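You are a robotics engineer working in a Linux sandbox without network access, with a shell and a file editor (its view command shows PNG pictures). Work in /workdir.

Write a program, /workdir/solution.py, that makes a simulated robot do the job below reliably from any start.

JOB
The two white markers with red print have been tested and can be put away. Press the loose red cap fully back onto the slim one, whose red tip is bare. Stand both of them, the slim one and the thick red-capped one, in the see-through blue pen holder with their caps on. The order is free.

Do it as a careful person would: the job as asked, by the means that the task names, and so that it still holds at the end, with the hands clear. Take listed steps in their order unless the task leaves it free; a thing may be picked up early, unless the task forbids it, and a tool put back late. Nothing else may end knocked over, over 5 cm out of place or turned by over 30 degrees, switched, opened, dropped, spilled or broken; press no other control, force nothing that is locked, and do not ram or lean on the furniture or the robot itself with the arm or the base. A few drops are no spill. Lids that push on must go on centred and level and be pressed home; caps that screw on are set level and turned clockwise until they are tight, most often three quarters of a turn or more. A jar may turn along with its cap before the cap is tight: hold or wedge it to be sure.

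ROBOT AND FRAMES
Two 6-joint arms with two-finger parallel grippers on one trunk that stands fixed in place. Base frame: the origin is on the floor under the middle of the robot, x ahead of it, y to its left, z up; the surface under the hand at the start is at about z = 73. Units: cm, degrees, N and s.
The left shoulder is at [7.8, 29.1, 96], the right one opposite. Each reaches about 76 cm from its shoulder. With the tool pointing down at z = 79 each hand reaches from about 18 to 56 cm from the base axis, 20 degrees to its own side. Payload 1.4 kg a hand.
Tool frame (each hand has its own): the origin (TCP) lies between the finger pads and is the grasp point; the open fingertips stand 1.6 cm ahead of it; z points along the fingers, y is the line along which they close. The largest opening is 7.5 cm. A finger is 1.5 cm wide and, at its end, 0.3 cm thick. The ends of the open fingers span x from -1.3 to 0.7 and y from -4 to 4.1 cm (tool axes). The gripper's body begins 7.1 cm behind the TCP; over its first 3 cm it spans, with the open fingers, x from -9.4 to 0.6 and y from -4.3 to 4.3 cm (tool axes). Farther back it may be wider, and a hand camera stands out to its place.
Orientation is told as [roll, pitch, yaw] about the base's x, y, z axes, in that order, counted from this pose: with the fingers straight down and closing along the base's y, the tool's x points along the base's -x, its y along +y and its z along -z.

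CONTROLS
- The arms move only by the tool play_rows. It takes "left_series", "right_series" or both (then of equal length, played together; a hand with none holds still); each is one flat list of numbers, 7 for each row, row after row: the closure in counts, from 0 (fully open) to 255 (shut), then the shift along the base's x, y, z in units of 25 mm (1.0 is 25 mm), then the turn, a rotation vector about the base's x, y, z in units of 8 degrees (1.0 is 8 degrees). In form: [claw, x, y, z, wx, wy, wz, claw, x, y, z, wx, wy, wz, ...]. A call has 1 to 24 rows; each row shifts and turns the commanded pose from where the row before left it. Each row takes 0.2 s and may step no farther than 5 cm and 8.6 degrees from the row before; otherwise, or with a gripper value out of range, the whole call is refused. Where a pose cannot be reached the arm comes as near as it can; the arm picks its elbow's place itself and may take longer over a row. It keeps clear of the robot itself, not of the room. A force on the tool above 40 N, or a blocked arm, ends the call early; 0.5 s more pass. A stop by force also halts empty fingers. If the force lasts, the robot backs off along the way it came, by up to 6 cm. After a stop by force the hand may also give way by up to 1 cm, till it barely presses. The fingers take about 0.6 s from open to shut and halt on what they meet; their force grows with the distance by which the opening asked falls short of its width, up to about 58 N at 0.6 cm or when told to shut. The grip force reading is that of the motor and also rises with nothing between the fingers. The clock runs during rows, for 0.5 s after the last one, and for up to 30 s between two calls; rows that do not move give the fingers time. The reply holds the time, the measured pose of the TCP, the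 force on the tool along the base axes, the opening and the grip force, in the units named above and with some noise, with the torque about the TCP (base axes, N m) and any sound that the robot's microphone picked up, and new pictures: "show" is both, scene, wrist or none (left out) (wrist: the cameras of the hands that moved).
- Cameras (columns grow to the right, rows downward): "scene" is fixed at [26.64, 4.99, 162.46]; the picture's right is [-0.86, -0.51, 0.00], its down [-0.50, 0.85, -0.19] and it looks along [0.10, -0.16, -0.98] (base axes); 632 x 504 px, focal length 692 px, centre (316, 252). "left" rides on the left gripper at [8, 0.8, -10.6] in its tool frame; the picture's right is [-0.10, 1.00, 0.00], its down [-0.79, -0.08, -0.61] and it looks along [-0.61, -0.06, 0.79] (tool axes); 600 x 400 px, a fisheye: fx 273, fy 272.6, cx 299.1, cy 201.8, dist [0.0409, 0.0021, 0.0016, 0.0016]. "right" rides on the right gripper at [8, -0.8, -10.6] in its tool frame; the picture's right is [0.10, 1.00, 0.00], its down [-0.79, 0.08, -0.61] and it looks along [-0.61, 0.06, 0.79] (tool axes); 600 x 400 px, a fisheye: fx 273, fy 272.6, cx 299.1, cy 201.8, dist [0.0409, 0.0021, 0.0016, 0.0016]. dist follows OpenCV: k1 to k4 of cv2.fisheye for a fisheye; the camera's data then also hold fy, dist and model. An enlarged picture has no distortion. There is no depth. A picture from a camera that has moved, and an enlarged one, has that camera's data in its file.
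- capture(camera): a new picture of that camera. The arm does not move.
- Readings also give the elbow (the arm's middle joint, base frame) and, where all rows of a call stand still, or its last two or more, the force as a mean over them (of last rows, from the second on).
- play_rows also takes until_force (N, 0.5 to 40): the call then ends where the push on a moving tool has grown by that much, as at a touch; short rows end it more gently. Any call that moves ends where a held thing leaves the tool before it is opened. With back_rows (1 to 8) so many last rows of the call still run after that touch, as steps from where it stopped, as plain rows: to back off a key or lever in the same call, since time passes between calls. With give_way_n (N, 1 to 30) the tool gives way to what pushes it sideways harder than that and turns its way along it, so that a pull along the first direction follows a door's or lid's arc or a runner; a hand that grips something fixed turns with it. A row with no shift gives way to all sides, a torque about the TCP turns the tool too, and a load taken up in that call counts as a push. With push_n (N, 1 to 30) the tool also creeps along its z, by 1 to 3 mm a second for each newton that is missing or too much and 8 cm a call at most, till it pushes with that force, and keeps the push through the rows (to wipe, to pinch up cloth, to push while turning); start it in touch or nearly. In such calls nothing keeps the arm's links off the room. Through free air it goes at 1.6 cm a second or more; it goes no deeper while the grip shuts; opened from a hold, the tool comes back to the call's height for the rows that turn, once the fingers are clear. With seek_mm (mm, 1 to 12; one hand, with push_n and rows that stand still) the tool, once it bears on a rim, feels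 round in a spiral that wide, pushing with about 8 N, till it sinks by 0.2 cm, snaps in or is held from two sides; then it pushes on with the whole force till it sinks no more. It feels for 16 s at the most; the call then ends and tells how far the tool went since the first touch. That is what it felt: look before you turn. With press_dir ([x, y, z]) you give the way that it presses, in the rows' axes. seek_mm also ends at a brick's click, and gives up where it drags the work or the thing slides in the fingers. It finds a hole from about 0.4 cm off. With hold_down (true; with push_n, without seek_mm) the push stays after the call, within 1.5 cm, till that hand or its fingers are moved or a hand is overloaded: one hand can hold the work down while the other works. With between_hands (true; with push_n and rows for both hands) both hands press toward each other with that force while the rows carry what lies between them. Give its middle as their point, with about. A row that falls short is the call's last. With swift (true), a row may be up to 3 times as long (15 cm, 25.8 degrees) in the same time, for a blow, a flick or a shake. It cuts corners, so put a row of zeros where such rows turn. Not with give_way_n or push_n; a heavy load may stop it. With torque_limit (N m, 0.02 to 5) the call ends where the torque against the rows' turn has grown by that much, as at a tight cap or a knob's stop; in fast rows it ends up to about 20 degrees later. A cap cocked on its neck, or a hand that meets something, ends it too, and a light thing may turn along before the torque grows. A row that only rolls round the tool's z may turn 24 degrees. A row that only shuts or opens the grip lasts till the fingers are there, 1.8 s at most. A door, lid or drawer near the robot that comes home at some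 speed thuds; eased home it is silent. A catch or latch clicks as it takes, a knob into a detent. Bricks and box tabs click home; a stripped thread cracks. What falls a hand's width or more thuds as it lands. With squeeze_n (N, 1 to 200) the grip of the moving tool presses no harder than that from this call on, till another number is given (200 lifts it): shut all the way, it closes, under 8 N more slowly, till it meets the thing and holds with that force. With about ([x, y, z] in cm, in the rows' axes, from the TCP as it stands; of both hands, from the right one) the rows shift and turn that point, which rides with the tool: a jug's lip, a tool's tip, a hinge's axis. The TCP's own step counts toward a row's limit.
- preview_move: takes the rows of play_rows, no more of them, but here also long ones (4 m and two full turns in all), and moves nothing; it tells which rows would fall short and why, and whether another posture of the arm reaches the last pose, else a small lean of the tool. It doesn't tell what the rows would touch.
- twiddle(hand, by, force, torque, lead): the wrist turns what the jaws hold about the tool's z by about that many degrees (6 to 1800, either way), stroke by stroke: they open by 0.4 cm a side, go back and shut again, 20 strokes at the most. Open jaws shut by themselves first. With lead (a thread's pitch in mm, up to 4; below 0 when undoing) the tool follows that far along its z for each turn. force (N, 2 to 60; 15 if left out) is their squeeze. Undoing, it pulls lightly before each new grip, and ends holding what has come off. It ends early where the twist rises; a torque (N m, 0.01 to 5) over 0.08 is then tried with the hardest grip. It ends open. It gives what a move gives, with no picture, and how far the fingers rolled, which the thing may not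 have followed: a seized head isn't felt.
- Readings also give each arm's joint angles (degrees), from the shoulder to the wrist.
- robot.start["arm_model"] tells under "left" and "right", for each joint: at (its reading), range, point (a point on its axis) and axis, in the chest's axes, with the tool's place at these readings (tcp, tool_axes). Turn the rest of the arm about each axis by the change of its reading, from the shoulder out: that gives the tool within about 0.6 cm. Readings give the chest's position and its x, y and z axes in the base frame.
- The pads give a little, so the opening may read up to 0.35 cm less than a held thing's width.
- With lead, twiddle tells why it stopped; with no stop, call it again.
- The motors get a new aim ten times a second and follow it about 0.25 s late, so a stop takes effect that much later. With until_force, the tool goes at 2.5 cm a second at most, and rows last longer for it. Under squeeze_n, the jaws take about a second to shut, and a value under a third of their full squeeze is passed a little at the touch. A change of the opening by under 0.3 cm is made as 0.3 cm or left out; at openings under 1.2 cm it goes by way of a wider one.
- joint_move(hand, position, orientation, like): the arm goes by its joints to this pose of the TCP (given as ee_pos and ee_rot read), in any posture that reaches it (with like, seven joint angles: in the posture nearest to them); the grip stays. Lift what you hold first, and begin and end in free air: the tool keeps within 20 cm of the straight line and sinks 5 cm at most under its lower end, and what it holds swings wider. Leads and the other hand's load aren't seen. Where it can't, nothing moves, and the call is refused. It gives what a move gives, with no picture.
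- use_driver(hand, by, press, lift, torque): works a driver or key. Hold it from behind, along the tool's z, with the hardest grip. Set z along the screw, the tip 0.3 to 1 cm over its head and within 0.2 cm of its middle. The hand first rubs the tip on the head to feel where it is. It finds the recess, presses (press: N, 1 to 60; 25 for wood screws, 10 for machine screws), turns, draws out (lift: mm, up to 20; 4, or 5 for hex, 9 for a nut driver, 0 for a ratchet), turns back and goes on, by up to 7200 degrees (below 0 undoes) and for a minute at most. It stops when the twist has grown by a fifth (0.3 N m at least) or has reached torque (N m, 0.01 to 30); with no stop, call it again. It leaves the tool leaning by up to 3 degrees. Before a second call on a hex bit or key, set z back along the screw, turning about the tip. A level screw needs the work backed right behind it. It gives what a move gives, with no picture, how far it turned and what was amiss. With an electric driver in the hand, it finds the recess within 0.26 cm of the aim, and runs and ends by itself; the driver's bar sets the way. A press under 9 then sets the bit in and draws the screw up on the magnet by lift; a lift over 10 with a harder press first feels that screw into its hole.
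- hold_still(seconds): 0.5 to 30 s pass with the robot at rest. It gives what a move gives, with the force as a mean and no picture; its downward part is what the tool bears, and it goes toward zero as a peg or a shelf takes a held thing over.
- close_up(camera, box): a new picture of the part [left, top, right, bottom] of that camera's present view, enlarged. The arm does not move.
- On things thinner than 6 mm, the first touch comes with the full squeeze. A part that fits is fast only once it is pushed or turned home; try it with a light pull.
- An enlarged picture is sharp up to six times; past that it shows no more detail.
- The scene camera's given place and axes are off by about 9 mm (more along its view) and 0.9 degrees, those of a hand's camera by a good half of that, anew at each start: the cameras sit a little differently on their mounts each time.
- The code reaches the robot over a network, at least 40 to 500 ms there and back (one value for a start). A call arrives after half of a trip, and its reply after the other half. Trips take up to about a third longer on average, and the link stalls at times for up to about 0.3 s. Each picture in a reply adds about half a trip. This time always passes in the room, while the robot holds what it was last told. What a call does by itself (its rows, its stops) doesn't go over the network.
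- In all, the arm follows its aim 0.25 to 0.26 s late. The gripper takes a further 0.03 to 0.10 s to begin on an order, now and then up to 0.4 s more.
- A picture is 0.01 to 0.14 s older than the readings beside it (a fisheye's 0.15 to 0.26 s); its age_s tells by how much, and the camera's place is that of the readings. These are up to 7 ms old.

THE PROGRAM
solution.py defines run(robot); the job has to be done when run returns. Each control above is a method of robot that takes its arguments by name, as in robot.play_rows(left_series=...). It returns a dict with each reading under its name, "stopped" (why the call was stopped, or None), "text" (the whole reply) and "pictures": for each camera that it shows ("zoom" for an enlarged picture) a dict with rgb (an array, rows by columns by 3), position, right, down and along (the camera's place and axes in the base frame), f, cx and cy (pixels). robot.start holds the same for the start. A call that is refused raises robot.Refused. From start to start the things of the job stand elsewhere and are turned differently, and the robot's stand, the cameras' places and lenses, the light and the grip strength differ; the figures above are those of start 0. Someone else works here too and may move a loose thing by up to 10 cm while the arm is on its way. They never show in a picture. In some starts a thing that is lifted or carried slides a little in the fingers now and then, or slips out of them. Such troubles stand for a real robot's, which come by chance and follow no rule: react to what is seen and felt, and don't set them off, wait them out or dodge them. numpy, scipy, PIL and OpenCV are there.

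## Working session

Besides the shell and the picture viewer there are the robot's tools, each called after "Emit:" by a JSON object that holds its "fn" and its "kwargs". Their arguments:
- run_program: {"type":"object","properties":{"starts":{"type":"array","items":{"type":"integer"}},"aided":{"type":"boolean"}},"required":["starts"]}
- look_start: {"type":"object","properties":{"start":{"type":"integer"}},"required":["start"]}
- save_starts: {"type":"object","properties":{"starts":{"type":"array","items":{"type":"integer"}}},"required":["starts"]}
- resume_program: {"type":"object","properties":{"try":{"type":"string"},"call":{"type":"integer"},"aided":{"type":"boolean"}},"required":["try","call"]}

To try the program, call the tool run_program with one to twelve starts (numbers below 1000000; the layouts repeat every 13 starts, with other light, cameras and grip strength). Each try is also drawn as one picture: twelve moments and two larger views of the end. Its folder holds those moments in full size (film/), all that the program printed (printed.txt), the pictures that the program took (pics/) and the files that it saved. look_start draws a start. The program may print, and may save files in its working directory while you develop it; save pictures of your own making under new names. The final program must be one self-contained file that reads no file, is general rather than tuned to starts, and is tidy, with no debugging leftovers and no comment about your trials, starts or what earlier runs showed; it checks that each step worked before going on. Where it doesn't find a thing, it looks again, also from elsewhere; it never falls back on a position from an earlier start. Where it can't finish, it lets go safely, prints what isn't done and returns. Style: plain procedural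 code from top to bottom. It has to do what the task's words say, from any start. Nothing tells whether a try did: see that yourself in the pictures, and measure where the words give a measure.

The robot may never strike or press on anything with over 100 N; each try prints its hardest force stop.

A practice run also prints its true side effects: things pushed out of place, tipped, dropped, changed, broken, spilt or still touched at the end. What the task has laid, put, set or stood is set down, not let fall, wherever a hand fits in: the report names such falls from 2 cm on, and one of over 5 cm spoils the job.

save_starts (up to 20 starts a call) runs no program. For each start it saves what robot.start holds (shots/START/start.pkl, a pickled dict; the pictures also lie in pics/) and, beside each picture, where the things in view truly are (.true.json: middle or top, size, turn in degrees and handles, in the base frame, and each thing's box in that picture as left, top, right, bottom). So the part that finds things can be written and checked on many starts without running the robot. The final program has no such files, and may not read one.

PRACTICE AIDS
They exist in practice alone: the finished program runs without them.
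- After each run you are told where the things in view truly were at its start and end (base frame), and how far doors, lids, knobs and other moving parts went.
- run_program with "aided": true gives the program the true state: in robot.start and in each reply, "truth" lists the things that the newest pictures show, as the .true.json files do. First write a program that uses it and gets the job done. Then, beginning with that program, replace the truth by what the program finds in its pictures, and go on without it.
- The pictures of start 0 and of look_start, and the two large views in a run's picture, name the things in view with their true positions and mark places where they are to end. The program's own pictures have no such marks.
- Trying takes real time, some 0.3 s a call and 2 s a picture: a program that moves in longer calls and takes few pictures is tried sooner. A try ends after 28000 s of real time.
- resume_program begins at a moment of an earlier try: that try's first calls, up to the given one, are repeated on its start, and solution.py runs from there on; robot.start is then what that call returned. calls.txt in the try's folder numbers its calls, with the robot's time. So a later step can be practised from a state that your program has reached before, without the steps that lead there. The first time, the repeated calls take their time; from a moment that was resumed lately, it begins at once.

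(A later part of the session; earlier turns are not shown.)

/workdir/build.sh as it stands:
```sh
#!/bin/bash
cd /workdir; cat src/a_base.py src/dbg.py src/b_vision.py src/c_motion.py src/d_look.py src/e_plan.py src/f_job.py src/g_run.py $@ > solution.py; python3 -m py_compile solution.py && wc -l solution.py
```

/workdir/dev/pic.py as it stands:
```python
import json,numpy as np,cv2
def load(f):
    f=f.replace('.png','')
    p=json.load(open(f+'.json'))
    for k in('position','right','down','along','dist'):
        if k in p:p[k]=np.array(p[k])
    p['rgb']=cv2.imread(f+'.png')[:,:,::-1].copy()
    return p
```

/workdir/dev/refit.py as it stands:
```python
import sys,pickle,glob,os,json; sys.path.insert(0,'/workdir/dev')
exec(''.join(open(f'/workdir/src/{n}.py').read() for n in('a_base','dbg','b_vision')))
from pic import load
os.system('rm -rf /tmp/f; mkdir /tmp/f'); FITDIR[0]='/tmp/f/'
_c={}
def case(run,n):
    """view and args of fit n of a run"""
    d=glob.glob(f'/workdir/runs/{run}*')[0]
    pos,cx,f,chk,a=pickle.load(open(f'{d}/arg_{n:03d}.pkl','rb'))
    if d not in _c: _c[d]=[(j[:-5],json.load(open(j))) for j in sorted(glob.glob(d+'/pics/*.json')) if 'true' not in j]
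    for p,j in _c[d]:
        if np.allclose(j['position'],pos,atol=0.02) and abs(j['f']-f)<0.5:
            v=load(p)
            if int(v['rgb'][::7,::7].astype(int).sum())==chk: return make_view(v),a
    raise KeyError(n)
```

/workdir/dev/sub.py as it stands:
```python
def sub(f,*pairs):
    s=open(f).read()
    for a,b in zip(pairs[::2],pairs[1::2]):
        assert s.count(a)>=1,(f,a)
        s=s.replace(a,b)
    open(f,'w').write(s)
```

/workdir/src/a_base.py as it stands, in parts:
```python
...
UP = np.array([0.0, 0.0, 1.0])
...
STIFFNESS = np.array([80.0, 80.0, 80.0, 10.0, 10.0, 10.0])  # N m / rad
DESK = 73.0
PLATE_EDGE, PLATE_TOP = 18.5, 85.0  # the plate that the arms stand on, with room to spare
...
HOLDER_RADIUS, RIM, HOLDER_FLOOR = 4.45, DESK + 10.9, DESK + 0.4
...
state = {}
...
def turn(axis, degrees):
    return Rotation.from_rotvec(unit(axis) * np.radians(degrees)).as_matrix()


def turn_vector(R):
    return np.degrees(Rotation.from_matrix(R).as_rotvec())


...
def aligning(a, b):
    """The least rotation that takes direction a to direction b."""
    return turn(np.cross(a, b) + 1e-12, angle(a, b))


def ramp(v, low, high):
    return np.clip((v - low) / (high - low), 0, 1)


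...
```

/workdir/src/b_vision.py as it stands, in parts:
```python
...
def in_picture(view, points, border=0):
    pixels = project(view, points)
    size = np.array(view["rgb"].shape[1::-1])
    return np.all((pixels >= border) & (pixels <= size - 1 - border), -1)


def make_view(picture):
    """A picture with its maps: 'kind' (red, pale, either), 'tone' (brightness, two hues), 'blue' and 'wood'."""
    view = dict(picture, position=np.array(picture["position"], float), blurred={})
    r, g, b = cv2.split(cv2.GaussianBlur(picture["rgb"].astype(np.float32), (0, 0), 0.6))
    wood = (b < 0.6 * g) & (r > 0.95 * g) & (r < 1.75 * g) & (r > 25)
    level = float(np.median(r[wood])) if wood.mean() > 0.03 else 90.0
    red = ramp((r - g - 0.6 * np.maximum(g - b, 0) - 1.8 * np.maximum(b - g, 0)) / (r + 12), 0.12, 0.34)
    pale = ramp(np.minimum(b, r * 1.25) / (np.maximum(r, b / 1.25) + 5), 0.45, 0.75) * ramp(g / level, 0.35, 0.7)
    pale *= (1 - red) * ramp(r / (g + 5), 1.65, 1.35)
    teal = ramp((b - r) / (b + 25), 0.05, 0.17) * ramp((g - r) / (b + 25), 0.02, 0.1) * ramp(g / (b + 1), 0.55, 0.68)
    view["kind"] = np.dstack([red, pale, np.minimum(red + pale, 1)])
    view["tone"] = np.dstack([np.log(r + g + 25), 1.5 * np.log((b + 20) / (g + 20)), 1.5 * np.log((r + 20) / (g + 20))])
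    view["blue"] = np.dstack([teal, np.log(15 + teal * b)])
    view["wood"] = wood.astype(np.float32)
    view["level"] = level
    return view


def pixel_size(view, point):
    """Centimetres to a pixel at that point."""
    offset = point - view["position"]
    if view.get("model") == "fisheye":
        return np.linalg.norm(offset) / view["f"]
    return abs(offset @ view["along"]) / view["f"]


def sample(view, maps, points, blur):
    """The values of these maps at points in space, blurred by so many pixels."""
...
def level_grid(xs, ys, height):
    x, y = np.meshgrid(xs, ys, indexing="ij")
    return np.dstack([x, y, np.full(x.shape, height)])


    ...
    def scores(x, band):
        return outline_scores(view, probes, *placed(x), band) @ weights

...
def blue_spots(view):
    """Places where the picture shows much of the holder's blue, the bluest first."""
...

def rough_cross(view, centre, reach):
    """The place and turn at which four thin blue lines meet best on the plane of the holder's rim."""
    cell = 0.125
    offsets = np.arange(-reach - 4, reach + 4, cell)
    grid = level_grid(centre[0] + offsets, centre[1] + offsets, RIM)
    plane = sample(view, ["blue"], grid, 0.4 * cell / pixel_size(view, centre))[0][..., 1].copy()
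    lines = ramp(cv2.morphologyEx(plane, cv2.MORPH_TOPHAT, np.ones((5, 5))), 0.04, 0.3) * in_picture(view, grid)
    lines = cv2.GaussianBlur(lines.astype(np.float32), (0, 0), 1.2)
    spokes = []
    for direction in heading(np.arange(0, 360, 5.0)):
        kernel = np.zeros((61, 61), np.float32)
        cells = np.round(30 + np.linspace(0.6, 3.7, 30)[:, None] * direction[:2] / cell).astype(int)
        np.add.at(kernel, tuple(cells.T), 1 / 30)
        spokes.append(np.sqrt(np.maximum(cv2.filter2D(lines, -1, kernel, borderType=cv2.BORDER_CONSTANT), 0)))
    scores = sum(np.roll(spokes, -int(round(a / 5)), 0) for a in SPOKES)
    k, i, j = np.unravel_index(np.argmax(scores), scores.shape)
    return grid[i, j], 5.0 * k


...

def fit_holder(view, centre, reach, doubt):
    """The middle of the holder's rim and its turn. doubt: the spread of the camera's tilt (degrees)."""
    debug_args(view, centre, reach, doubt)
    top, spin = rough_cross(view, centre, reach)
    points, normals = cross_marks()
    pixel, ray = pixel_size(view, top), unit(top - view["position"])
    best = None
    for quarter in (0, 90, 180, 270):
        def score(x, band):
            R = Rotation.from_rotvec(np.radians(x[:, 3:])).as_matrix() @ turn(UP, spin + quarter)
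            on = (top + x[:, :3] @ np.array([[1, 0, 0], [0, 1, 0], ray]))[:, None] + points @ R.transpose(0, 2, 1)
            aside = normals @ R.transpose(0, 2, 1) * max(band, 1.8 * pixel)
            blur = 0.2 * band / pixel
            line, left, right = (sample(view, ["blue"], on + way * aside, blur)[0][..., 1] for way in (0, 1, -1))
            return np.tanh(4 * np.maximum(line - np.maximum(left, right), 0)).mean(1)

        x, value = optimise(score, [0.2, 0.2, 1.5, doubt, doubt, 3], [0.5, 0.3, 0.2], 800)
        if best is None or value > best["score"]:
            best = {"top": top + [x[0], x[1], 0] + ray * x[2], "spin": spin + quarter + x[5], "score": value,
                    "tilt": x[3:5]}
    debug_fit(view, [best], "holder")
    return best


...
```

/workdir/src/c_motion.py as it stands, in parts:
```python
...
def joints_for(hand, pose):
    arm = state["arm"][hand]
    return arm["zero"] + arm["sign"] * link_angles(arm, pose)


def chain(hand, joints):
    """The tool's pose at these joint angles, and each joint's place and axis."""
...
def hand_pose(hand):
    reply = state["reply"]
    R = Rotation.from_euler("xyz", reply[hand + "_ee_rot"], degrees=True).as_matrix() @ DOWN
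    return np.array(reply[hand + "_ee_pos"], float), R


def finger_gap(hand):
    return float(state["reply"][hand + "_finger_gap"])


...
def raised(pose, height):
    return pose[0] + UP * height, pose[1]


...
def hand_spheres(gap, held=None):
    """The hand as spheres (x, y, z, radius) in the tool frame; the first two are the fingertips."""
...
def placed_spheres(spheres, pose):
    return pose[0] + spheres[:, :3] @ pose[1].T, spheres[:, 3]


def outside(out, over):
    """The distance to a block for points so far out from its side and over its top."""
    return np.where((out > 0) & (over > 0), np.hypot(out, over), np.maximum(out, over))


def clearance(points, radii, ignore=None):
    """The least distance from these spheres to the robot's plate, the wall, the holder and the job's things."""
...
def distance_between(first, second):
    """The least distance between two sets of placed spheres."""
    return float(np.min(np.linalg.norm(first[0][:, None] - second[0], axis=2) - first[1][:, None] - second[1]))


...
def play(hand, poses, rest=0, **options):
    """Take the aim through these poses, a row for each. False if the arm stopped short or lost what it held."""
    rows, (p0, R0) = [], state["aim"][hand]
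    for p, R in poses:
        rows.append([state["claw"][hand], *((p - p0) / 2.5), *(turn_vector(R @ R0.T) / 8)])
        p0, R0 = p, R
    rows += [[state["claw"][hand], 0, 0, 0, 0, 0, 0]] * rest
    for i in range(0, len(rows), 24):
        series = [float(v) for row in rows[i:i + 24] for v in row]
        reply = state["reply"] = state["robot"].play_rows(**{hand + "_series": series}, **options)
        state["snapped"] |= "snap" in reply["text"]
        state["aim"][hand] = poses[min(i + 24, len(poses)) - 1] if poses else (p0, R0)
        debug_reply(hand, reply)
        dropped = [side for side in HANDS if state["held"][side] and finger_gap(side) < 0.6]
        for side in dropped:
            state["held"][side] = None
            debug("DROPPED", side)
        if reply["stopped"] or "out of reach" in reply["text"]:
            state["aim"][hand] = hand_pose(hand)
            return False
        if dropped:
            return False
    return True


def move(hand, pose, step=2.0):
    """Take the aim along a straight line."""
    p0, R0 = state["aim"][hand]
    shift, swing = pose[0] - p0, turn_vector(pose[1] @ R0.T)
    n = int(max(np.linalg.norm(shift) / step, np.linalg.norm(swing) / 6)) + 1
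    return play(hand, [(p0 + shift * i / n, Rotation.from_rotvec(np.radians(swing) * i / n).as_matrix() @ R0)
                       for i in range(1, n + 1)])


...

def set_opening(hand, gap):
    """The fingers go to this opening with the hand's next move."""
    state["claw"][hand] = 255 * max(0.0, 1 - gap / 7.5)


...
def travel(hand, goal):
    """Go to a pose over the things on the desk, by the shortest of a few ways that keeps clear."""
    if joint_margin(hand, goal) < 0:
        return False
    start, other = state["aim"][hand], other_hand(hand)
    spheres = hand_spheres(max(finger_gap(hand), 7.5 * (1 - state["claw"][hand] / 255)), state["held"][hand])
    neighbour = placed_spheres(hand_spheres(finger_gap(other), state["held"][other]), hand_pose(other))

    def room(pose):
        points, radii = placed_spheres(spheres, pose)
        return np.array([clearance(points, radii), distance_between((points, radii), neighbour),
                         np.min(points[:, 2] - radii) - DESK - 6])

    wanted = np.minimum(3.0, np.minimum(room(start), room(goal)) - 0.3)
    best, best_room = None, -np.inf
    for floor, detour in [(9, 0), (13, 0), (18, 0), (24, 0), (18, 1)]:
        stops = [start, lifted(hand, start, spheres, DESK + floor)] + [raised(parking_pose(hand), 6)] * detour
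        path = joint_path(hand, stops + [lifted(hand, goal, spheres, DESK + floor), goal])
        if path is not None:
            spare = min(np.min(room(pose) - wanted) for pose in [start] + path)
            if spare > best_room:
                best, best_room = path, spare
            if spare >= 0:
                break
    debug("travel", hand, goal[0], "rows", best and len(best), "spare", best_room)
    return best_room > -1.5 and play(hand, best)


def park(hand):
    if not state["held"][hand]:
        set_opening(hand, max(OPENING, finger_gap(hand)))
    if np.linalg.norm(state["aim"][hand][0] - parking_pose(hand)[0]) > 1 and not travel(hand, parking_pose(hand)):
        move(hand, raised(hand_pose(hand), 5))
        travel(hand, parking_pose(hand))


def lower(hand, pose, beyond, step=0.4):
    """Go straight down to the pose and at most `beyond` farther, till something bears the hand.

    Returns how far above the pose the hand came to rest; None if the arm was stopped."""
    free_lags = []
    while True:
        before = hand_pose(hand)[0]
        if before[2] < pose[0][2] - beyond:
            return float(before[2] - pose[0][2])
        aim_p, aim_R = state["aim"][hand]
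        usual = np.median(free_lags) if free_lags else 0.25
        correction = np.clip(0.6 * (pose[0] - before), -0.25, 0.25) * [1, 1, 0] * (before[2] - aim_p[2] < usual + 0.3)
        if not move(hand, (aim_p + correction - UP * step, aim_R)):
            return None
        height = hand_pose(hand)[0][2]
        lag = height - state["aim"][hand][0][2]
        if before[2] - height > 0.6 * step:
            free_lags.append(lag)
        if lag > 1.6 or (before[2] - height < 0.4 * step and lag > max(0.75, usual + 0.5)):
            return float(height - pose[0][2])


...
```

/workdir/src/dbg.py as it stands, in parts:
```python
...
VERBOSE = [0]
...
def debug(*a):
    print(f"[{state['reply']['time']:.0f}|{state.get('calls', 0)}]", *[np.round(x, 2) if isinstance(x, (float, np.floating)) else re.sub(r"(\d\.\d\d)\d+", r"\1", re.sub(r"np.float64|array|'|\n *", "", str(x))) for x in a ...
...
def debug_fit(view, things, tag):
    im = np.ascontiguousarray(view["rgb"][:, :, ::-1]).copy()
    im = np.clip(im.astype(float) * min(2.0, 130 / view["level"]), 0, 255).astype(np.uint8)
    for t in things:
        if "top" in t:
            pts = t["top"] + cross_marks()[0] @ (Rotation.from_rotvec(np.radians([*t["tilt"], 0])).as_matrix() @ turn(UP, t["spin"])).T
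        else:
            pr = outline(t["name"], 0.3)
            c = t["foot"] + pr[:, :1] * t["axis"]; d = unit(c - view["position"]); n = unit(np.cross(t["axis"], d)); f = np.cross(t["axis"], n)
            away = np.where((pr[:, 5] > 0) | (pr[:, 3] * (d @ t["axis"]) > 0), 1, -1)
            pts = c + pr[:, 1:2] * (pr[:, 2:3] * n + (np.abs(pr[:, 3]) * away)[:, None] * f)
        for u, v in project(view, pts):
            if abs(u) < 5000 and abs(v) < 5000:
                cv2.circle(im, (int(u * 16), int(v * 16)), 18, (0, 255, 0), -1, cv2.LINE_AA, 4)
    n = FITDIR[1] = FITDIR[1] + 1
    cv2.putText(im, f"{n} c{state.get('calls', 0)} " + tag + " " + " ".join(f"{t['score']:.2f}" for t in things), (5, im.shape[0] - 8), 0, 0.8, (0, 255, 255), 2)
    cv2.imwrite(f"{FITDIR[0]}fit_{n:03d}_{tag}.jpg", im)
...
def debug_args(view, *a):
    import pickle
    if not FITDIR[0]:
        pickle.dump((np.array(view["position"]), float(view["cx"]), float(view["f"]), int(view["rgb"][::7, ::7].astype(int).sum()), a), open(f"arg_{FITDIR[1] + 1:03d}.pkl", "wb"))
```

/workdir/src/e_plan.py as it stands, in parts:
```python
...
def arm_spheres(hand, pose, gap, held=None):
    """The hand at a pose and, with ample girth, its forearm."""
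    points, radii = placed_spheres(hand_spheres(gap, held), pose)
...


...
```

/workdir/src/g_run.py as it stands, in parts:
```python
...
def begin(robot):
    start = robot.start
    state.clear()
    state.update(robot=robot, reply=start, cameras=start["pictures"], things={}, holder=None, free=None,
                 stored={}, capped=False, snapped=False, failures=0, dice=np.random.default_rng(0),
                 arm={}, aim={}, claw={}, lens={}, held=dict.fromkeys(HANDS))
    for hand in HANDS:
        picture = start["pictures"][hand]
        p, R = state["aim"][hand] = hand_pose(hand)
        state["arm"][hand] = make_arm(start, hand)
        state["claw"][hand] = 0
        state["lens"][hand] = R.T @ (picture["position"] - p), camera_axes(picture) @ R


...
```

```bash
cd /workdir && cp -r src src_bak1 && python3 - <<'EOF'
import sys; sys.path.insert(0,'dev')
from sub import sub
import re
f='src/c_motion.py'
s=open(f).read()
a=s.index('def move(hand, pose, step=2.0):'); b=s.index('def set_opening(')
s=s[:a]+'''def line(start, end, step):
    """Poses along the straight line from start to end, at most step apart."""
    shift, swing = end[0] - start[0], turn_vector(end[1] @ start[1].T)
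    n = int(max(np.linalg.norm(shift) / step, np.linalg.norm(swing) / 6)) + 1
    return [(start[0] + shift * i / n, Rotation.from_rotvec(np.radians(swing) * i / n).as_matrix() @ start[1])
            for i in range(1, n + 1)]


def push(hand, lead):
    """Let each joint's aim lead the joint by so many degrees."""
    return play(hand, line(state["aim"][hand], nudged(hand, hand_pose(hand), lead), 1.5))


def relax(hand):
    """Stop pressing on what the hand touches."""
    return push(hand, state["slack"][hand].mean(0))


def steer(hand, pose, step=1.0):
    """Move the hand straight to the pose.

    Friction holds a joint until its aim leads it by the slack, which differs between the two ways of turning.
    The slack is taken up first, and measured anew from how the joints followed."""
    start, lag, (low, high) = hand_pose(hand), joint_lag(hand), state["slack"][hand]
    before = joints_for(hand, start)
    way = joints_for(hand, pose) - before
    if np.isnan(way + lag).any():
        return False
    lead = np.where(way > 0.05, high, np.where(way < -0.05, low, np.clip(lag, low, high)))
    aims = line(state["aim"][hand], nudged(hand, start, lead), 3.0) if np.abs(lead - lag).max() > 0.3 else []
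    if not play(hand, aims + [nudged(hand, stop, lead) for stop in line(start, pose, step)]):
        return False
    moved, lag = joints_for(hand, hand_pose(hand)) - before, joint_lag(hand)
    state["slack"][hand] = np.array([np.fmin(np.where(moved < -0.1, lag, low), lag), np.fmax(np.where(moved > 0.1, lag, high), lag)])
    debug_steer(hand, pose, start)
    return True


def settle(hand, pose, tolerance=0.15, tries=3):
    """Steer the hand till it is at the pose. False if something is in the way."""
    for _ in range(tries):
        p, R = hand_pose(hand)
        if np.linalg.norm(pose[0] - p) < tolerance and np.linalg.norm(turn_vector(pose[1] @ R.T)) < 8 * tolerance:
            break
        if not steer(hand, pose) or np.linalg.norm(state["aim"][hand][0] - hand_pose(hand)[0]) > 3.0:
            return False
    return True


def rise(hand, height, step=1.5):
    return steer(hand, raised(hand_pose(hand), height), step)


def lower(hand, pose, beyond, axis=UP, step=0.4):
    """Go down the axis to the pose and at most `beyond` farther, till something bears the hand.

    Returns how far above the pose the hand came to rest; None if the arm was stopped."""
    height, held_up, free_slack = (hand_pose(hand)[0] - pose[0]) @ axis, 0.0, state["slack"][hand]
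    while height > -beyond and held_up < 1.1 * step:
        if not steer(hand, (pose[0] + (height - step) * axis, pose[1])):
            return None
        before, height = height, (hand_pose(hand)[0] - pose[0]) @ axis
        held_up = max(0.0, held_up + 0.7 * step - max(0.0, before - height))
        if held_up == 0:
            free_slack = state["slack"][hand]
    state["slack"][hand] = free_slack
    return float(height)


def pressing_lead(hand, point, force):
    """By how much each joint's aim has to lead for the hand to press at a point with that force (N)."""
    _, places, axes = chain(hand, joints_for(hand, hand_pose(hand)))
    twist = np.degrees(np.cross(axes, (point - places) / 100) @ force / STIFFNESS)
    low, high = state["slack"][hand]
    return twist + low + (high - low) * ramp(twist, -0.3, 0.3)


'''+s[b:]
a=s.index('def lower(hand, pose, beyond, step=0.4):')
s=s[:a].rstrip()+'\n'
open(f,'w').write(s)
sub(f,'''def finger_gap(hand):''','''def joint_lag(hand):
    """By how much each joint's aim leads the joint."""
    return joints_for(hand, state["aim"][hand]) - joints_for(hand, hand_pose(hand))


def nudged(hand, pose, degrees):
    """The pose with each joint turned on by so much."""
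    joints = joints_for(hand, pose)
    if np.isnan(joints).any():
        return pose
    (p0, R0), (p, R) = chain(hand, joints)[0], chain(hand, joints + degrees)[0]
    return pose[0] + p - p0, R @ R0.T @ pose[1]


def finger_gap(hand):''',
'''            state["aim"][hand] = hand_pose(hand)
''','''            state["aim"][hand] = nudged(hand, hand_pose(hand), state["slack"][hand].mean(0))
''',
'''def outside(out, over):''','''def arm_spheres(hand, pose, spheres):
    """The hand's spheres placed at a pose, with more for the forearm and the wrist."""
    points, radii = placed_spheres(spheres, pose)
    places = chain(hand, np.nan_to_num(joints_for(hand, pose)))[1]
    return np.r_[points, np.linspace(places[2], places[3], 5), places[4:5]], np.r_[radii, 7.5, 7.5, 7.5, 6.5, 5.5, 6.0]


def outside(out, over):''',
'''    neighbour = placed_spheres(hand_spheres(finger_gap(other), state["held"][other]), hand_pose(other))
''','''    neighbour = arm_spheres(other, hand_pose(other), hand_spheres(finger_gap(other), state["held"][other]))
''',
'''        return np.array([clearance(points, radii), distance_between((points, radii), neighbour),
''','''        return np.array([clearance(points, radii), distance_between(arm_spheres(hand, pose, spheres), neighbour),
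''',
'''    return best_room > -1.5 and play(hand, best)
''','''    if best_room < -1.5 or not play(hand, best):
        return False
    if len(best) > 1:
        last_way = joints_for(hand, best[-1]) - joints_for(hand, best[-2])
        width = np.clip(np.diff(state["slack"][hand], axis=0)[0], 0.5 * SLACK, 2 * SLACK)
        state["slack"][hand] = np.nan_to_num(joint_lag(hand) + width * (np.array([[0], [1]]) - ramp(last_way, -0.5, 0.5)))
    return True
''',
'''        move(hand, raised(hand_pose(hand), 5))
        travel''','''        rise(hand, 5)
        travel''')
sub('src/a_base.py','''DESK = 73.0''','''SLACK = np.array([0.4, 1.0, 0.9, 0.8, 0.4, 0.3])  # degrees of aim that friction takes from a joint that turns back
DESK = 73.0''')
sub('src/g_run.py','arm={}, aim={}, claw={}','arm={}, aim={}, slack={}, claw={}','''        state["claw"][hand] = 0
''','''        state["slack"][hand] = np.array([-SLACK, SLACK]) / 2
        state["claw"][hand] = 0
''')
open('src/dbg.py','a').write('''def debug_steer(hand, pose, start):
    if VERBOSE[0] >= 0:
        p, R = hand_pose(hand)
        debug("      steer", hand[0], "by", pose[0] - start[0], "off", p - pose[0], round(float(np.linalg.norm(turn_vector(R @ pose[1].T))), 1), "lag", state["aim"][hand][0] - p, "w", np.round(np.diff(state["slack"][hand], axis=0)[0], 1), "Fz", state["reply"][hand + "_ft_force"][2])
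''')
EOF
cat > dev/t8.py <<'EOF'
exec(open('dev/refit.py').read())
for run,n in [('011_start100',94),('011_start100',99),('011_start100',20),('011_start100',38),('010',65),('010',12)]:
    v,a=case(run,n); print(run,n,a,fit_holder(v,*a))
EOF
python3 dev/t8.py; python3 dev/mont.py dev/a.png 3 600 /tmp/f/*.jpg
```

```text
011_start100 94 (array([55.68, -3.03, 83.9 ]), 6, 3) {'top': array([57.65, -0.54, 84.75]), 'spin': np.float64(295.99081767733975), 'score': 0.09263090044260025, 'tilt': array([-0.86,  0.97])}
011_start100 99 (array([55.68, -3.03, 83.9 ]), 6, 3) {'top': array([55.48, -4.14, 82.65]), 'spin': np.float64(50.85696096463205), 'score': 0.7283656597137451, 'tilt': array([-0.95,  4.5 ])}
011_start100 20 (array([57.36, -3.74, 83.64]), 6, 3) {'top': array([56.48, -4.36, 82.81]), 'spin': np.float64(49.269388845313394), 'score': 0.8516924381256104, 'tilt': array([-1.85,  0.65])}
011_start100 38 (array([55.84, -5.43, 83.82]), 6, 3) {'top': array([56.01, -3.74, 82.48]), 'spin': np.float64(51.17511993798285), 'score': 0.741582453250885, 'tilt': array([-1.61,  1.98])}
010 65 (array([51.56, -5.15, 83.9 ]), 6, 3) {'top': array([51.71, -6.15, 84.49]), 'spin': np.float64(408.39031001361326), 'score': 0.5179768204689026, 'tilt': array([ 0.33, -0.82])}
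010 12 (array([51.46, -5.12, 83.9 ]), 6, 3) {'top': array([50.11, -4.29, 84.49]), 'spin': np.float64(52.76007989692708), 'score': 0.6962535977363586, 'tilt': array([0.53, 0.48])}
```

View /workdir/dev/a.png

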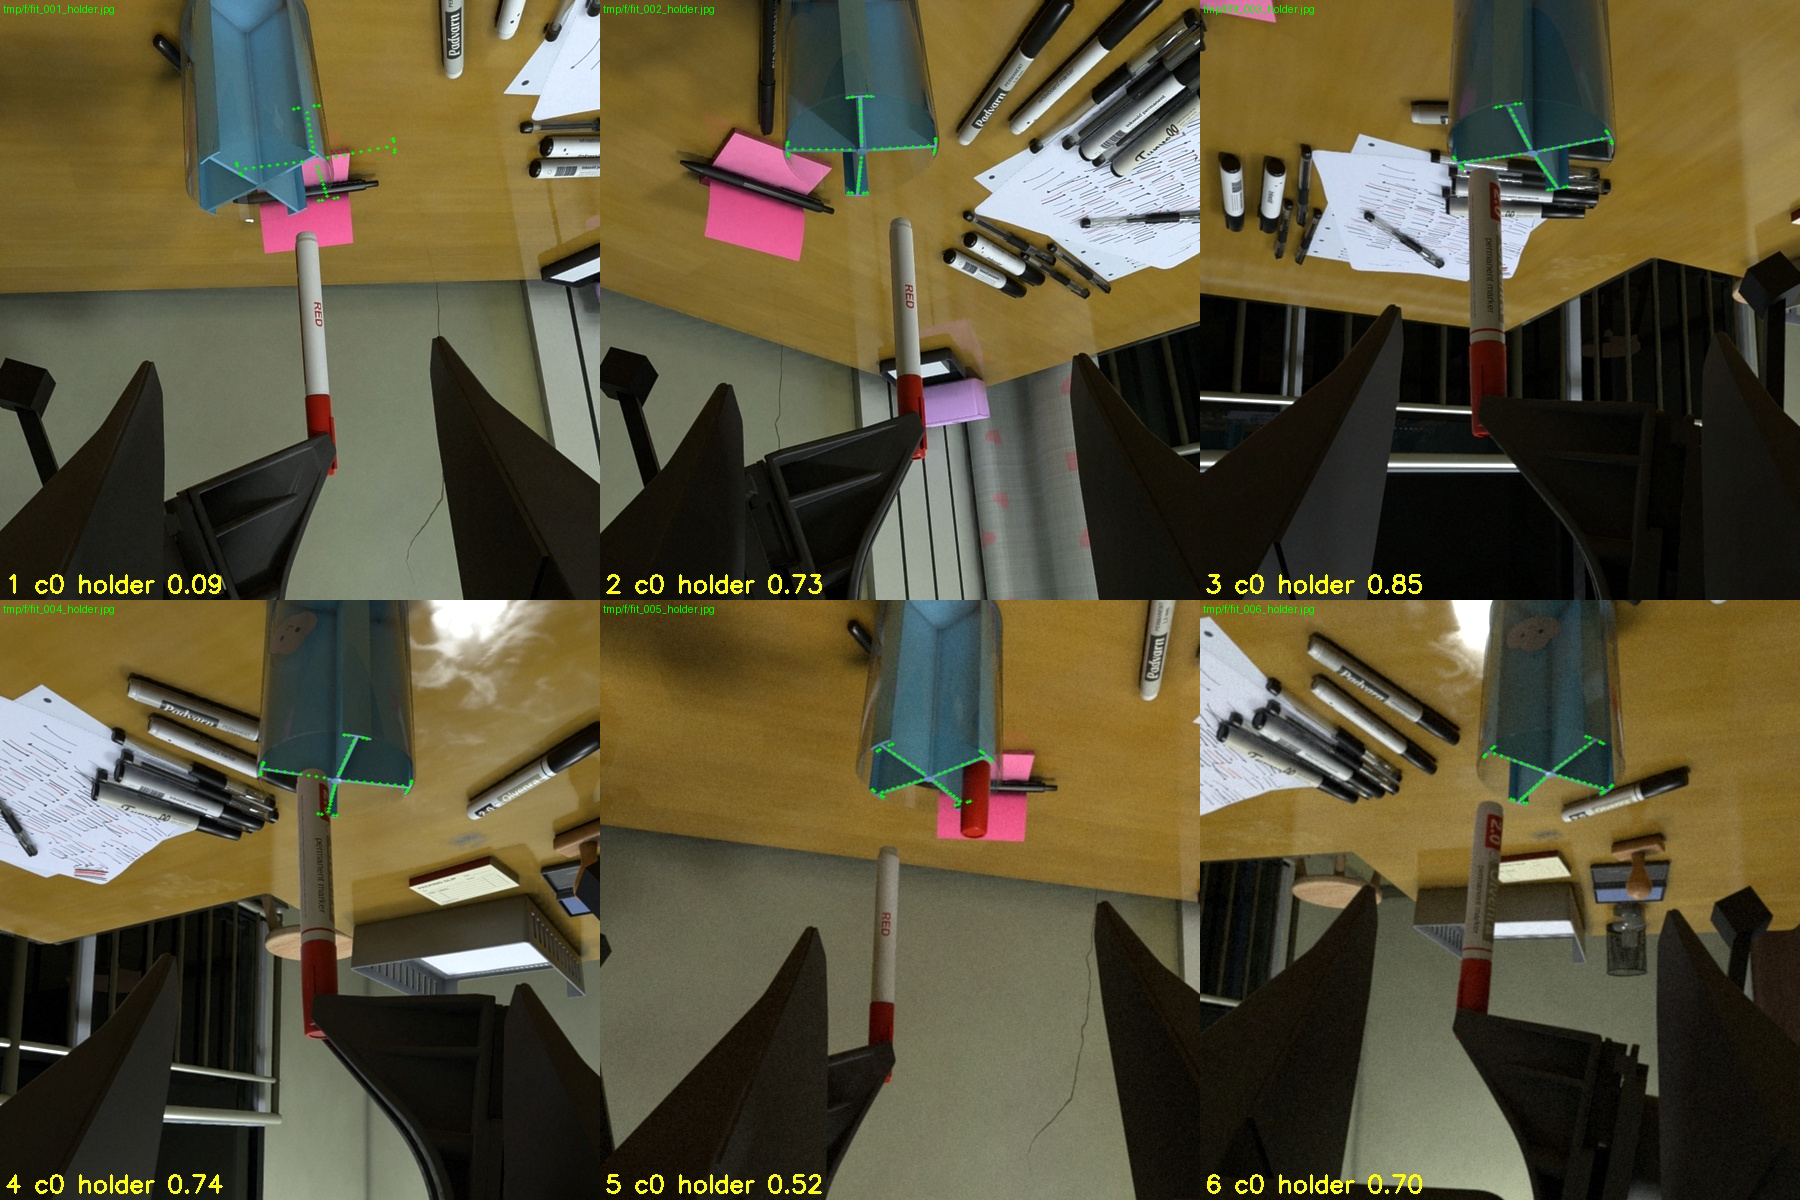

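```bash
cd /workdir && cat > dev/t9.py <<'EOF'
exec(open('dev/refit.py').read())
rows=[]
for run,n in [('011_start100',94),('011_start100',20),('010',65)]:
    view,(centre,reach,doubt)=case(run,n)
    cell=0.125; offsets=np.arange(-9,9,cell)
    grid=level_grid(centre[0]+offsets,centre[1]+offsets,RIM)
    bl=0.4*cell/pixel_size(view,centre)
    rgb=sample(view,['rgb'],grid,bl)[0]
    teal,plane=cv2.split(sample(view,['blue'],grid,bl)[0])
    lines=ramp(cv2.morphologyEx(plane,cv2.MORPH_TOPHAT,np.ones((5,5))),0.04,0.3)
    raw=np.log(rgb[...,2]+15)
    l2=ramp(cv2.morphologyEx(raw,cv2.MORPH_TOPHAT,np.ones((5,5))),0.03,0.2)
    g=lambda m: np.dstack([m*255]*3)
    rows.append(np.hstack([np.clip(rgb[...,::-1]*1.6,0,255),g(teal),g(lines),g(l2),g(l2*cv2.dilate(teal,np.ones((3,3))))]))
    print(pixel_size(view,centre))
cv2.imwrite('dev/a.png',cv2.resize(np.vstack(rows).astype(np.uint8),None,fx=2.6,fy=2.6,interpolation=cv2.INTER_CUBIC))
EOF
python3 dev/t9.py
```

```text
0.0573959029920604
0.05412726713602061
0.06122229802812898
```

View /workdir/dev/a.png

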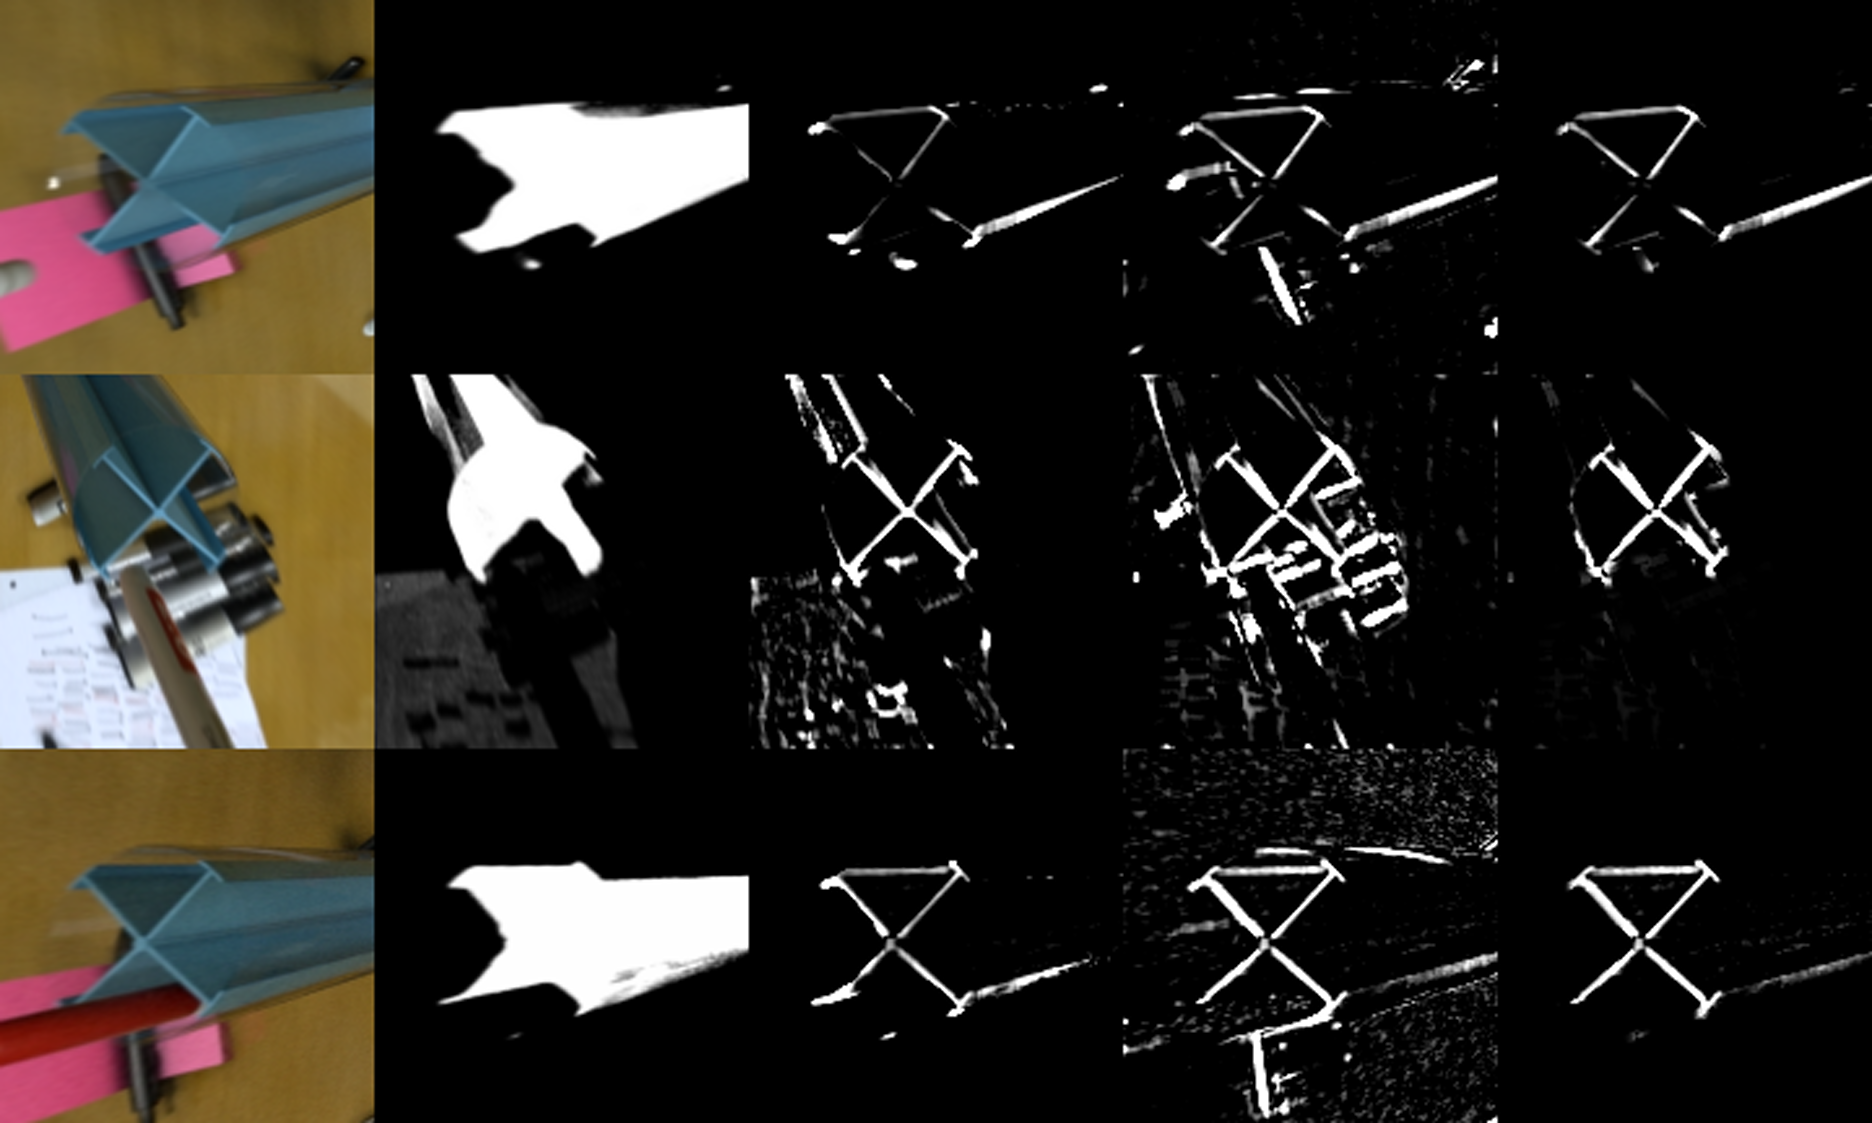

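```bash
cd /workdir && python3 - <<'EOF'
import sys; sys.path.insert(0,'dev')
from sub import sub
sub('src/b_vision.py','''np.dstack([teal, np.log(15 + teal * b)])''','''np.dstack([teal, np.log(15 + np.maximum(b - KR * r, 0))])''',
'''    plane = sample(view, ["blue"], grid, 0.4 * cell / pixel_size(view, centre))[0][..., 1].copy()
    lines = ramp(cv2.morphologyEx(plane, cv2.MORPH_TOPHAT, np.ones((5, 5))), 0.04, 0.3) * in_picture(view, grid)
''','''    teal, plane = cv2.split(sample(view, ["blue"], grid, 0.4 * cell / pixel_size(view, centre))[0])
    lines = ramp(cv2.morphologyEx(plane, cv2.MORPH_TOPHAT, np.ones((5, 5))), 0.03, 0.2)
    lines *= cv2.dilate(teal, np.ones((3, 3))) * in_picture(view, grid)
''',
'''            line, left, right = (sample(view, ["blue"], on + way * aside, blur)[0][..., 1] for way in (0, 1, -1))
            return np.tanh(4 * np.maximum(line - np.maximum(left, right), 0)).mean(1)
''','''            edge, left, right = (sample(view, ["blue"], on + way * aside, blur)[0] for way in (0, 1, -1))
            teal = ramp(edge[..., 0] + left[..., 0] + right[..., 0], 0.1, 0.6)
            return (teal * np.tanh(5 * np.maximum(edge - np.maximum(left, right), 0)[..., 1])).mean(1)
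''')
EOF
cat > dev/t8.py <<'EOF'
exec(open('dev/refit.py').read())
import pickle
C=[]
for run in ('011_start100','010','009'):
    d=glob.glob(f'runs/{run}*')[0]
    for f in sorted(glob.glob(d+'/fit_*_holder.jpg')):
        n=int(f.split('fit_')[1][:3])
        if os.path.exists(f'{d}/arg_{n:03d}.pkl'): C.append((run,n))
C=[c for i,c in enumerate(C) if c[0]!='011_start100' or c[1] in(1,20,26,29,32,38,41,94,99,101,103)]
for run,n in C:
    out=[]
    for KR in (0,0.4,0.7):
        v,a=case(run,n); h=fit_holder(v,*a); out.append(f"{h['score']:.2f} {h['top']} {h['spin']%360:.1f} {h['tilt']}")
    print(run,n,' | '.join(out))
EOF
python3 dev/t8.py
```

```text
011_start100 1 0.97 [55.69 -3.03 83.94] 49.0 [0.06 0.04] | 0.96 [55.72 -3.02 83.86] 49.0 [0.08 0.09] | 0.93 [55.76 -3.02 83.73] 48.9 [0.12 0.16]
011_start100 20 0.83 [56.19 -4.52 83.03] 49.3 [-1.93  0.96] | 0.84 [56.29 -4.47 82.96] 49.3 [-1.96  0.98] | 0.81 [56.39 -4.42 82.87] 49.2 [-2.13  1.09]
011_start100 26 0.85 [56.3  -4.49 82.97] 49.1 [-2.06  0.8 ] | 0.85 [56.37 -4.46 82.91] 49.1 [-2.05  0.85] | 0.83 [56.46 -4.41 82.84] 49.0 [-2.17  0.99]
011_start100 32 0.97 [55.71 -3.02 83.88] 49.0 [0.11 0.04] | 0.96 [55.75 -3.02 83.76] 49.0 [0.13 0.06] | 0.94 [55.81 -3.02 83.62] 49.0 [0.2  0.04]
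011_start100 38 0.74 [55.91 -4.   82.7 ] 50.7 [-0.84  1.58] | 0.74 [55.95 -3.9  82.6 ] 51.0 [-1.15  2.03] | 0.72 [56.01 -3.8  82.52] 51.1 [-1.26  2.12]
011_start100 94 0.44 [55.47 -4.82 84.01] 51.1 [-1.33  3.6 ] | 0.44 [55.47 -4.88 83.95] 50.9 [-1.31  4.08] | 0.17 [56.44  2.67 84.57] 21.0 [3.02 0.43]
011_start100 99 0.80 [55.37 -4.03 82.83] 50.8 [-1.76  4.24] | 0.73 [55.41 -4.07 82.77] 50.8 [-1.32  4.25] | 0.67 [55.55 -4.18 82.59] 50.9 [-0.99  4.29]
011_start100 101 0.83 [55.32 -3.98 82.89] 50.9 [-1.67  4.31] | 0.77 [55.35 -4.   82.84] 51.0 [-1.37  4.43] | 0.69 [55.7  -4.27 82.46] 51.1 [-1.26  4.16]
010 1 0.99 [50.75 -4.99 85.39] 51.0 [-0.03 -0.13] | 0.98 [50.73 -4.97 85.44] 51.1 [-0.05 -0.13] | 0.97 [50.78 -4.97 85.33] 51.2 [-0.1  -0.25]
010 12 0.84 [50.13 -4.32 84.56] 52.1 [1.55 0.01] | 0.80 [50.15 -4.12 84.42] 52.4 [1.53 0.37] | 0.66 [50.15 -4.05 84.36] 52.3 [1.33 0.49]
010 14 0.82 [50.13 -4.27 84.53] 52.1 [1.53 0.19] | 0.80 [50.13 -4.18 84.46] 52.3 [1.43 0.31] | 0.74 [50.14 -4.09 84.4 ] 52.5 [1.2  0.48]
010 17 0.99 [50.84 -5.01 85.42] 50.7 [-0.01 -0.12] | 0.98 [50.85 -5.   85.4 ] 50.7 [-0.01 -0.15] | 0.97 [50.92 -5.   85.25] 50.8 [-0.02 -0.2 ]
010 32 0.99 [50.83 -5.01 85.43] 50.7 [-0.02 -0.1 ] | 0.98 [50.84 -5.   85.41] 50.7 [-0.01 -0.12] | 0.97 [50.9  -4.99 85.28] 50.8 [-0.03 -0.19]
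010 39 0.99 [50.83 -5.   85.44] 50.7 [-0.   -0.13] | 0.98 [50.86 -5.   85.38] 50.7 [-0.02 -0.16] | 0.97 [50.93 -5.   85.22] 50.8 [-0.03 -0.24]
010 59 0.99 [50.84 -5.01 85.42] 50.8 [-0.03 -0.1 ] | 0.98 [50.83 -4.99 85.43] 50.8 [-0.02 -0.15] | 0.97 [50.91 -5.   85.26] 50.8 [-0.01 -0.2 ]
010 65 0.64 [51.57 -5.58 84.86] 49.6 [-1.41 -2.99] | 0.56 [51.75 -6.36 84.39] 47.8 [-0.56 -0.64] | 0.51 [51.72 -6.23 84.44] 48.3 [ 0.01 -0.69]
010 67 0.56 [51.78 -6.62 84.28] 47.0 [-0.99  0.12] | 0.55 [51.73 -6.33 84.42] 47.8 [-0.59 -0.55] | 0.50 [51.59 -5.64 84.78] 48.8 [-0.23 -2.06]
```

```bash
cd /workdir && python3 - <<'EOF'
import sys; sys.path.insert(0,'dev')
from sub import sub
sub('src/b_vision.py','''np.log(15 + np.maximum(b - KR * r, 0))''','''np.log(15 + b)''',
'''def rough_cross(view, centre, reach):
    """The place and turn at which four thin blue lines meet best on the plane of the holder's rim."""''',
'''def rough_cross(view, centre, reach, spin):
    """The place and turn at which four thin blue lines meet best on the plane of the holder's rim."""''',
'''    k, i, j = np.unravel_index''','''    if spin is not None:
        scores[np.cos(np.radians(np.arange(0, 360, 5.0) - spin)) < np.cos(np.radians(12))] = 0
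    k, i, j = np.unravel_index''',
'''def fit_holder(view, centre, reach, doubt):
    """The middle of the holder's rim and its turn. doubt: the spread of the camera's tilt (degrees)."""
    debug_args(view, centre, reach, doubt)
    top, spin = rough_cross(view, centre, reach)''','''def fit_holder(view, centre, reach, doubt, known_spin=None):
    """The middle of the holder's rim, its turn and its axis. doubt: the spread of the camera's tilt (degrees)."""
    debug_args(view, centre, reach, doubt, known_spin)
    top, spin = rough_cross(view, centre, reach, known_spin)''',
'''    for quarter in (0, 90, 180, 270):''','''    for quarter in (0, 90, 180, 270) if known_spin is None else [0]:''',
'''"score": value,
                    "tilt": x[3:5]}''','''"score": value,
                    "axis": Rotation.from_rotvec(np.radians([x[3], x[4], 0])).apply(UP)}''')
sub('src/dbg.py','''Rotation.from_rotvec(np.radians([*t["tilt"], 0])).as_matrix()''','''aligning(UP, t["axis"])''')
EOF
cat > dev/t10.py <<'EOF'
exec(open('dev/refit.py').read())
for n in [0,1,2,3,4,5,7,8,9,10,11,12,13,14,15,16,17,18]:
    s=pickle.load(open(f'shots/{n}/start.pkl','rb'))
    for c in ('scene','left','right'):
        v=make_view(s['pictures'][c])
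        T=[t['centre'] for t in json.load(open(f'shots/{n}/pics/000_{c}.true.json'))['things'] if t['name']=='pen holder' and 'centre' in t]
        if c=='scene': print(n,T,end=' ')
        for sp in blue_spots(v):
            h=fit_holder(v,sp,4,3 if c!='scene' else 0.7); print(c[0],h['top'][:2],'%.2f'%h['score'],end='; ')
    print()
EOF
python3 dev/t10.py
```

```text
0 [[55.2, -6.3, 78.4]] s [55.42 -6.33] 0.86; s [71.6  -2.71] 0.02; l [ 53.58 -11.8 ] 0.05; l [47.13 33.52] 0.01; l [78.39 -4.11] 0.00; r [39.82 25.13] 0.03; r [61.57 -8.33] 0.00; r [ 71.8  -13.21] 0.01; 
1 [[58.8, -1.6, 78.4]] s [59.63 -0.75] 0.66; s [48.4  17.86] 0.01; s [ 18.29 -14.9 ] 0.00; l [68.15  8.42] 0.10; l [56.78  2.21] 0.05; l [54.49 47.5 ] 0.12; r [56.45 -6.24] 0.36; r [60.04 -5.11] 0.17; r [52.04 33.64] 0.21; 
2 [[48.6, -3.0, 78.4]] s [47.69 -3.21] 0.84; s [74.14 10.35] 0.06; s [70.51  5.26] 0.08; l [56.44 12.02] 0.04; l [68.58  9.03] 0.01; l [46.06  3.98] 0.07; r [48.52 -2.25] 0.36; r [37.6  39.99] 0.27; r [72.78  2.92] 0.04; 
3 [[50.2, -4.5, 78.4]] s [50.93 -4.93] 0.86; s [67.6   2.07] 0.01; l [50.27 -5.01] 0.35; l [38.65 39.39] 0.02; r [43.82 36.91] 0.07; r [50.06 -4.1 ] 0.45; 
4 [[59.8, -9.7, 78.4]] s [60.46 -7.8 ] 0.79; s [60.6  44.62] 0.06; s [75.87  0.56] 0.31; l [53.88 39.14] 0.12; l [67.2  -1.63] 0.08; l [54.28 37.7 ] 0.08; r [ 70.21 -21.25] 0.01; r [67.05 42.01] 0.02; r [52.26 29.88] 0.04; 
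5 [[60.0, -8.1, 78.4]] s [60.09 -8.45] 0.61; s [16.85 40.34] 0.01; s [10.21 -8.38] 0.05; l [44.04 33.77] 0.03; r [60.63 -7.22] 0.30; r [59.6  37.99] 0.06; r [67.71 -3.71] 0.05; 
7 [[56.1, -1.5, 78.4]] s [55.72 -1.42] 0.61; s [12.13 22.31] 0.02; s [21.24 21.81] 0.01; l [42.47 40.9 ] 0.06; r [70.37 -6.37] 0.24; r [78.48  9.27] 0.27; r [55.37  0.79] 0.40; 
8 [[53.9, -10.3, 78.4]] s [75.87 36.84] 0.00; s [76.24 38.58] 0.03; s [ 54.81 -10.43] 0.71; l [53.67 -5.67] 0.16; l [69.2   8.93] 0.30; l [49.94 48.05] 0.05; r [48.97 33.34] 0.11; r [71.48 -7.39] 0.03; r [66.76 49.27] 0.09; 
9 [[56.0, -3.9, 78.4]] s [56.02 -3.83] 0.48; s [71.91  6.43] 0.26; s [ 42.89 -32.58] 0.05; l [59.83 -5.13] 0.20; l [73.7  1.6] 0.02; l [70.5   3.63] 0.11; r [55.26 -4.44] 0.32; r [46.5  31.88] 0.17; r [61.7  42.76] 0.16; 
10 [[54.2, -9.3, 78.4]] s [55.65 -8.63] 0.93; l [53.78 -7.03] 0.09; l [46.17 41.16] 0.00; l [71.34  0.65] 0.00; r [39.74 26.36] 0.03; r [52.99 -9.89] 0.27; r [ 71.42 -13.9 ] 0.00; 
11 [[49.8, -11.6, 78.4]] s [ 51.22 -11.04] 0.56; s [49.06 40.88] 0.02; s [47.3  39.81] 0.03; l [55.24 -7.95] 0.26; l [59.95 48.9 ] 0.09; l [85.09 -5.33] 0.00; r [38.99 26.03] 0.06; r [ 48.21 -12.94] 0.46; r [ 67.42 -17.38] 0.00; 
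12 [[59.5, -10.8, 78.4]] s [75.78 39.37] 0.00; s [59.73 -9.32] 0.73; s [77.17 -0.68] 0.28; l [72.18 40.72] 0.09; l [52.32 36.91] 0.12; l [65.7  -2.04] 0.05; r [53.15 25.28] 0.01; r [ 73.88 -20.47] 0.05; r [68.91 29.42] 0.00; 
13 [[55.2, -6.3, 78.4]] s [56.26 -8.06] 0.84; s [51.11 33.3 ] 0.01; l [39.15 28.11] 0.02; r [42.66 21.83] 0.03; 
14 [[58.8, -1.6, 78.4]] s [58.75 -2.14] 0.43; l [53.01  4.51] 0.04; r [60.03 -5.91] 0.32; r [45.8  26.19] 0.02; 
15 [[48.6, -3.0, 78.4]] s [49.12 -2.76] 0.81; l [47.23 -1.24] 0.15; r [47.44 -2.  ] 0.36; 
16 [[50.2, -4.5, 78.4]] s [49.06 -4.75] 0.87; s [61.95 -0.73] 0.03; s [56.08  3.92] 0.03; l [63.37 38.65] 0.31; l [59.51  2.21] 0.09; l [72.17  3.25] 0.05; r [49.84 -5.18] 0.39; r [59.01 -4.26] 0.07; r [70.32 -5.48] 0.05; 
17 [[59.8, -9.7, 78.4]] s [ 59.75 -10.3 ] 0.96; s [75.98 -3.86] 0.07; s [ 45.11 -38.04] 0.02; l [43.46 33.84] 0.02; r [53.15 30.49] 0.00; r [ 68.38 -19.84] 0.01; r [68.93 36.62] 0.00; 
18 [[60.0, -8.1, 78.4]] s [60.29 -8.52] 0.83; s [48.36 39.48] 0.02; l [53.62 40.56] 0.07; l [57.46 -6.92] 0.05; l [48.43 -3.  ] 0.04; r [48.3  25.91] 0.00; r [61.61 -6.93] 0.13; r [58.38 -9.55] 0.05; 
```

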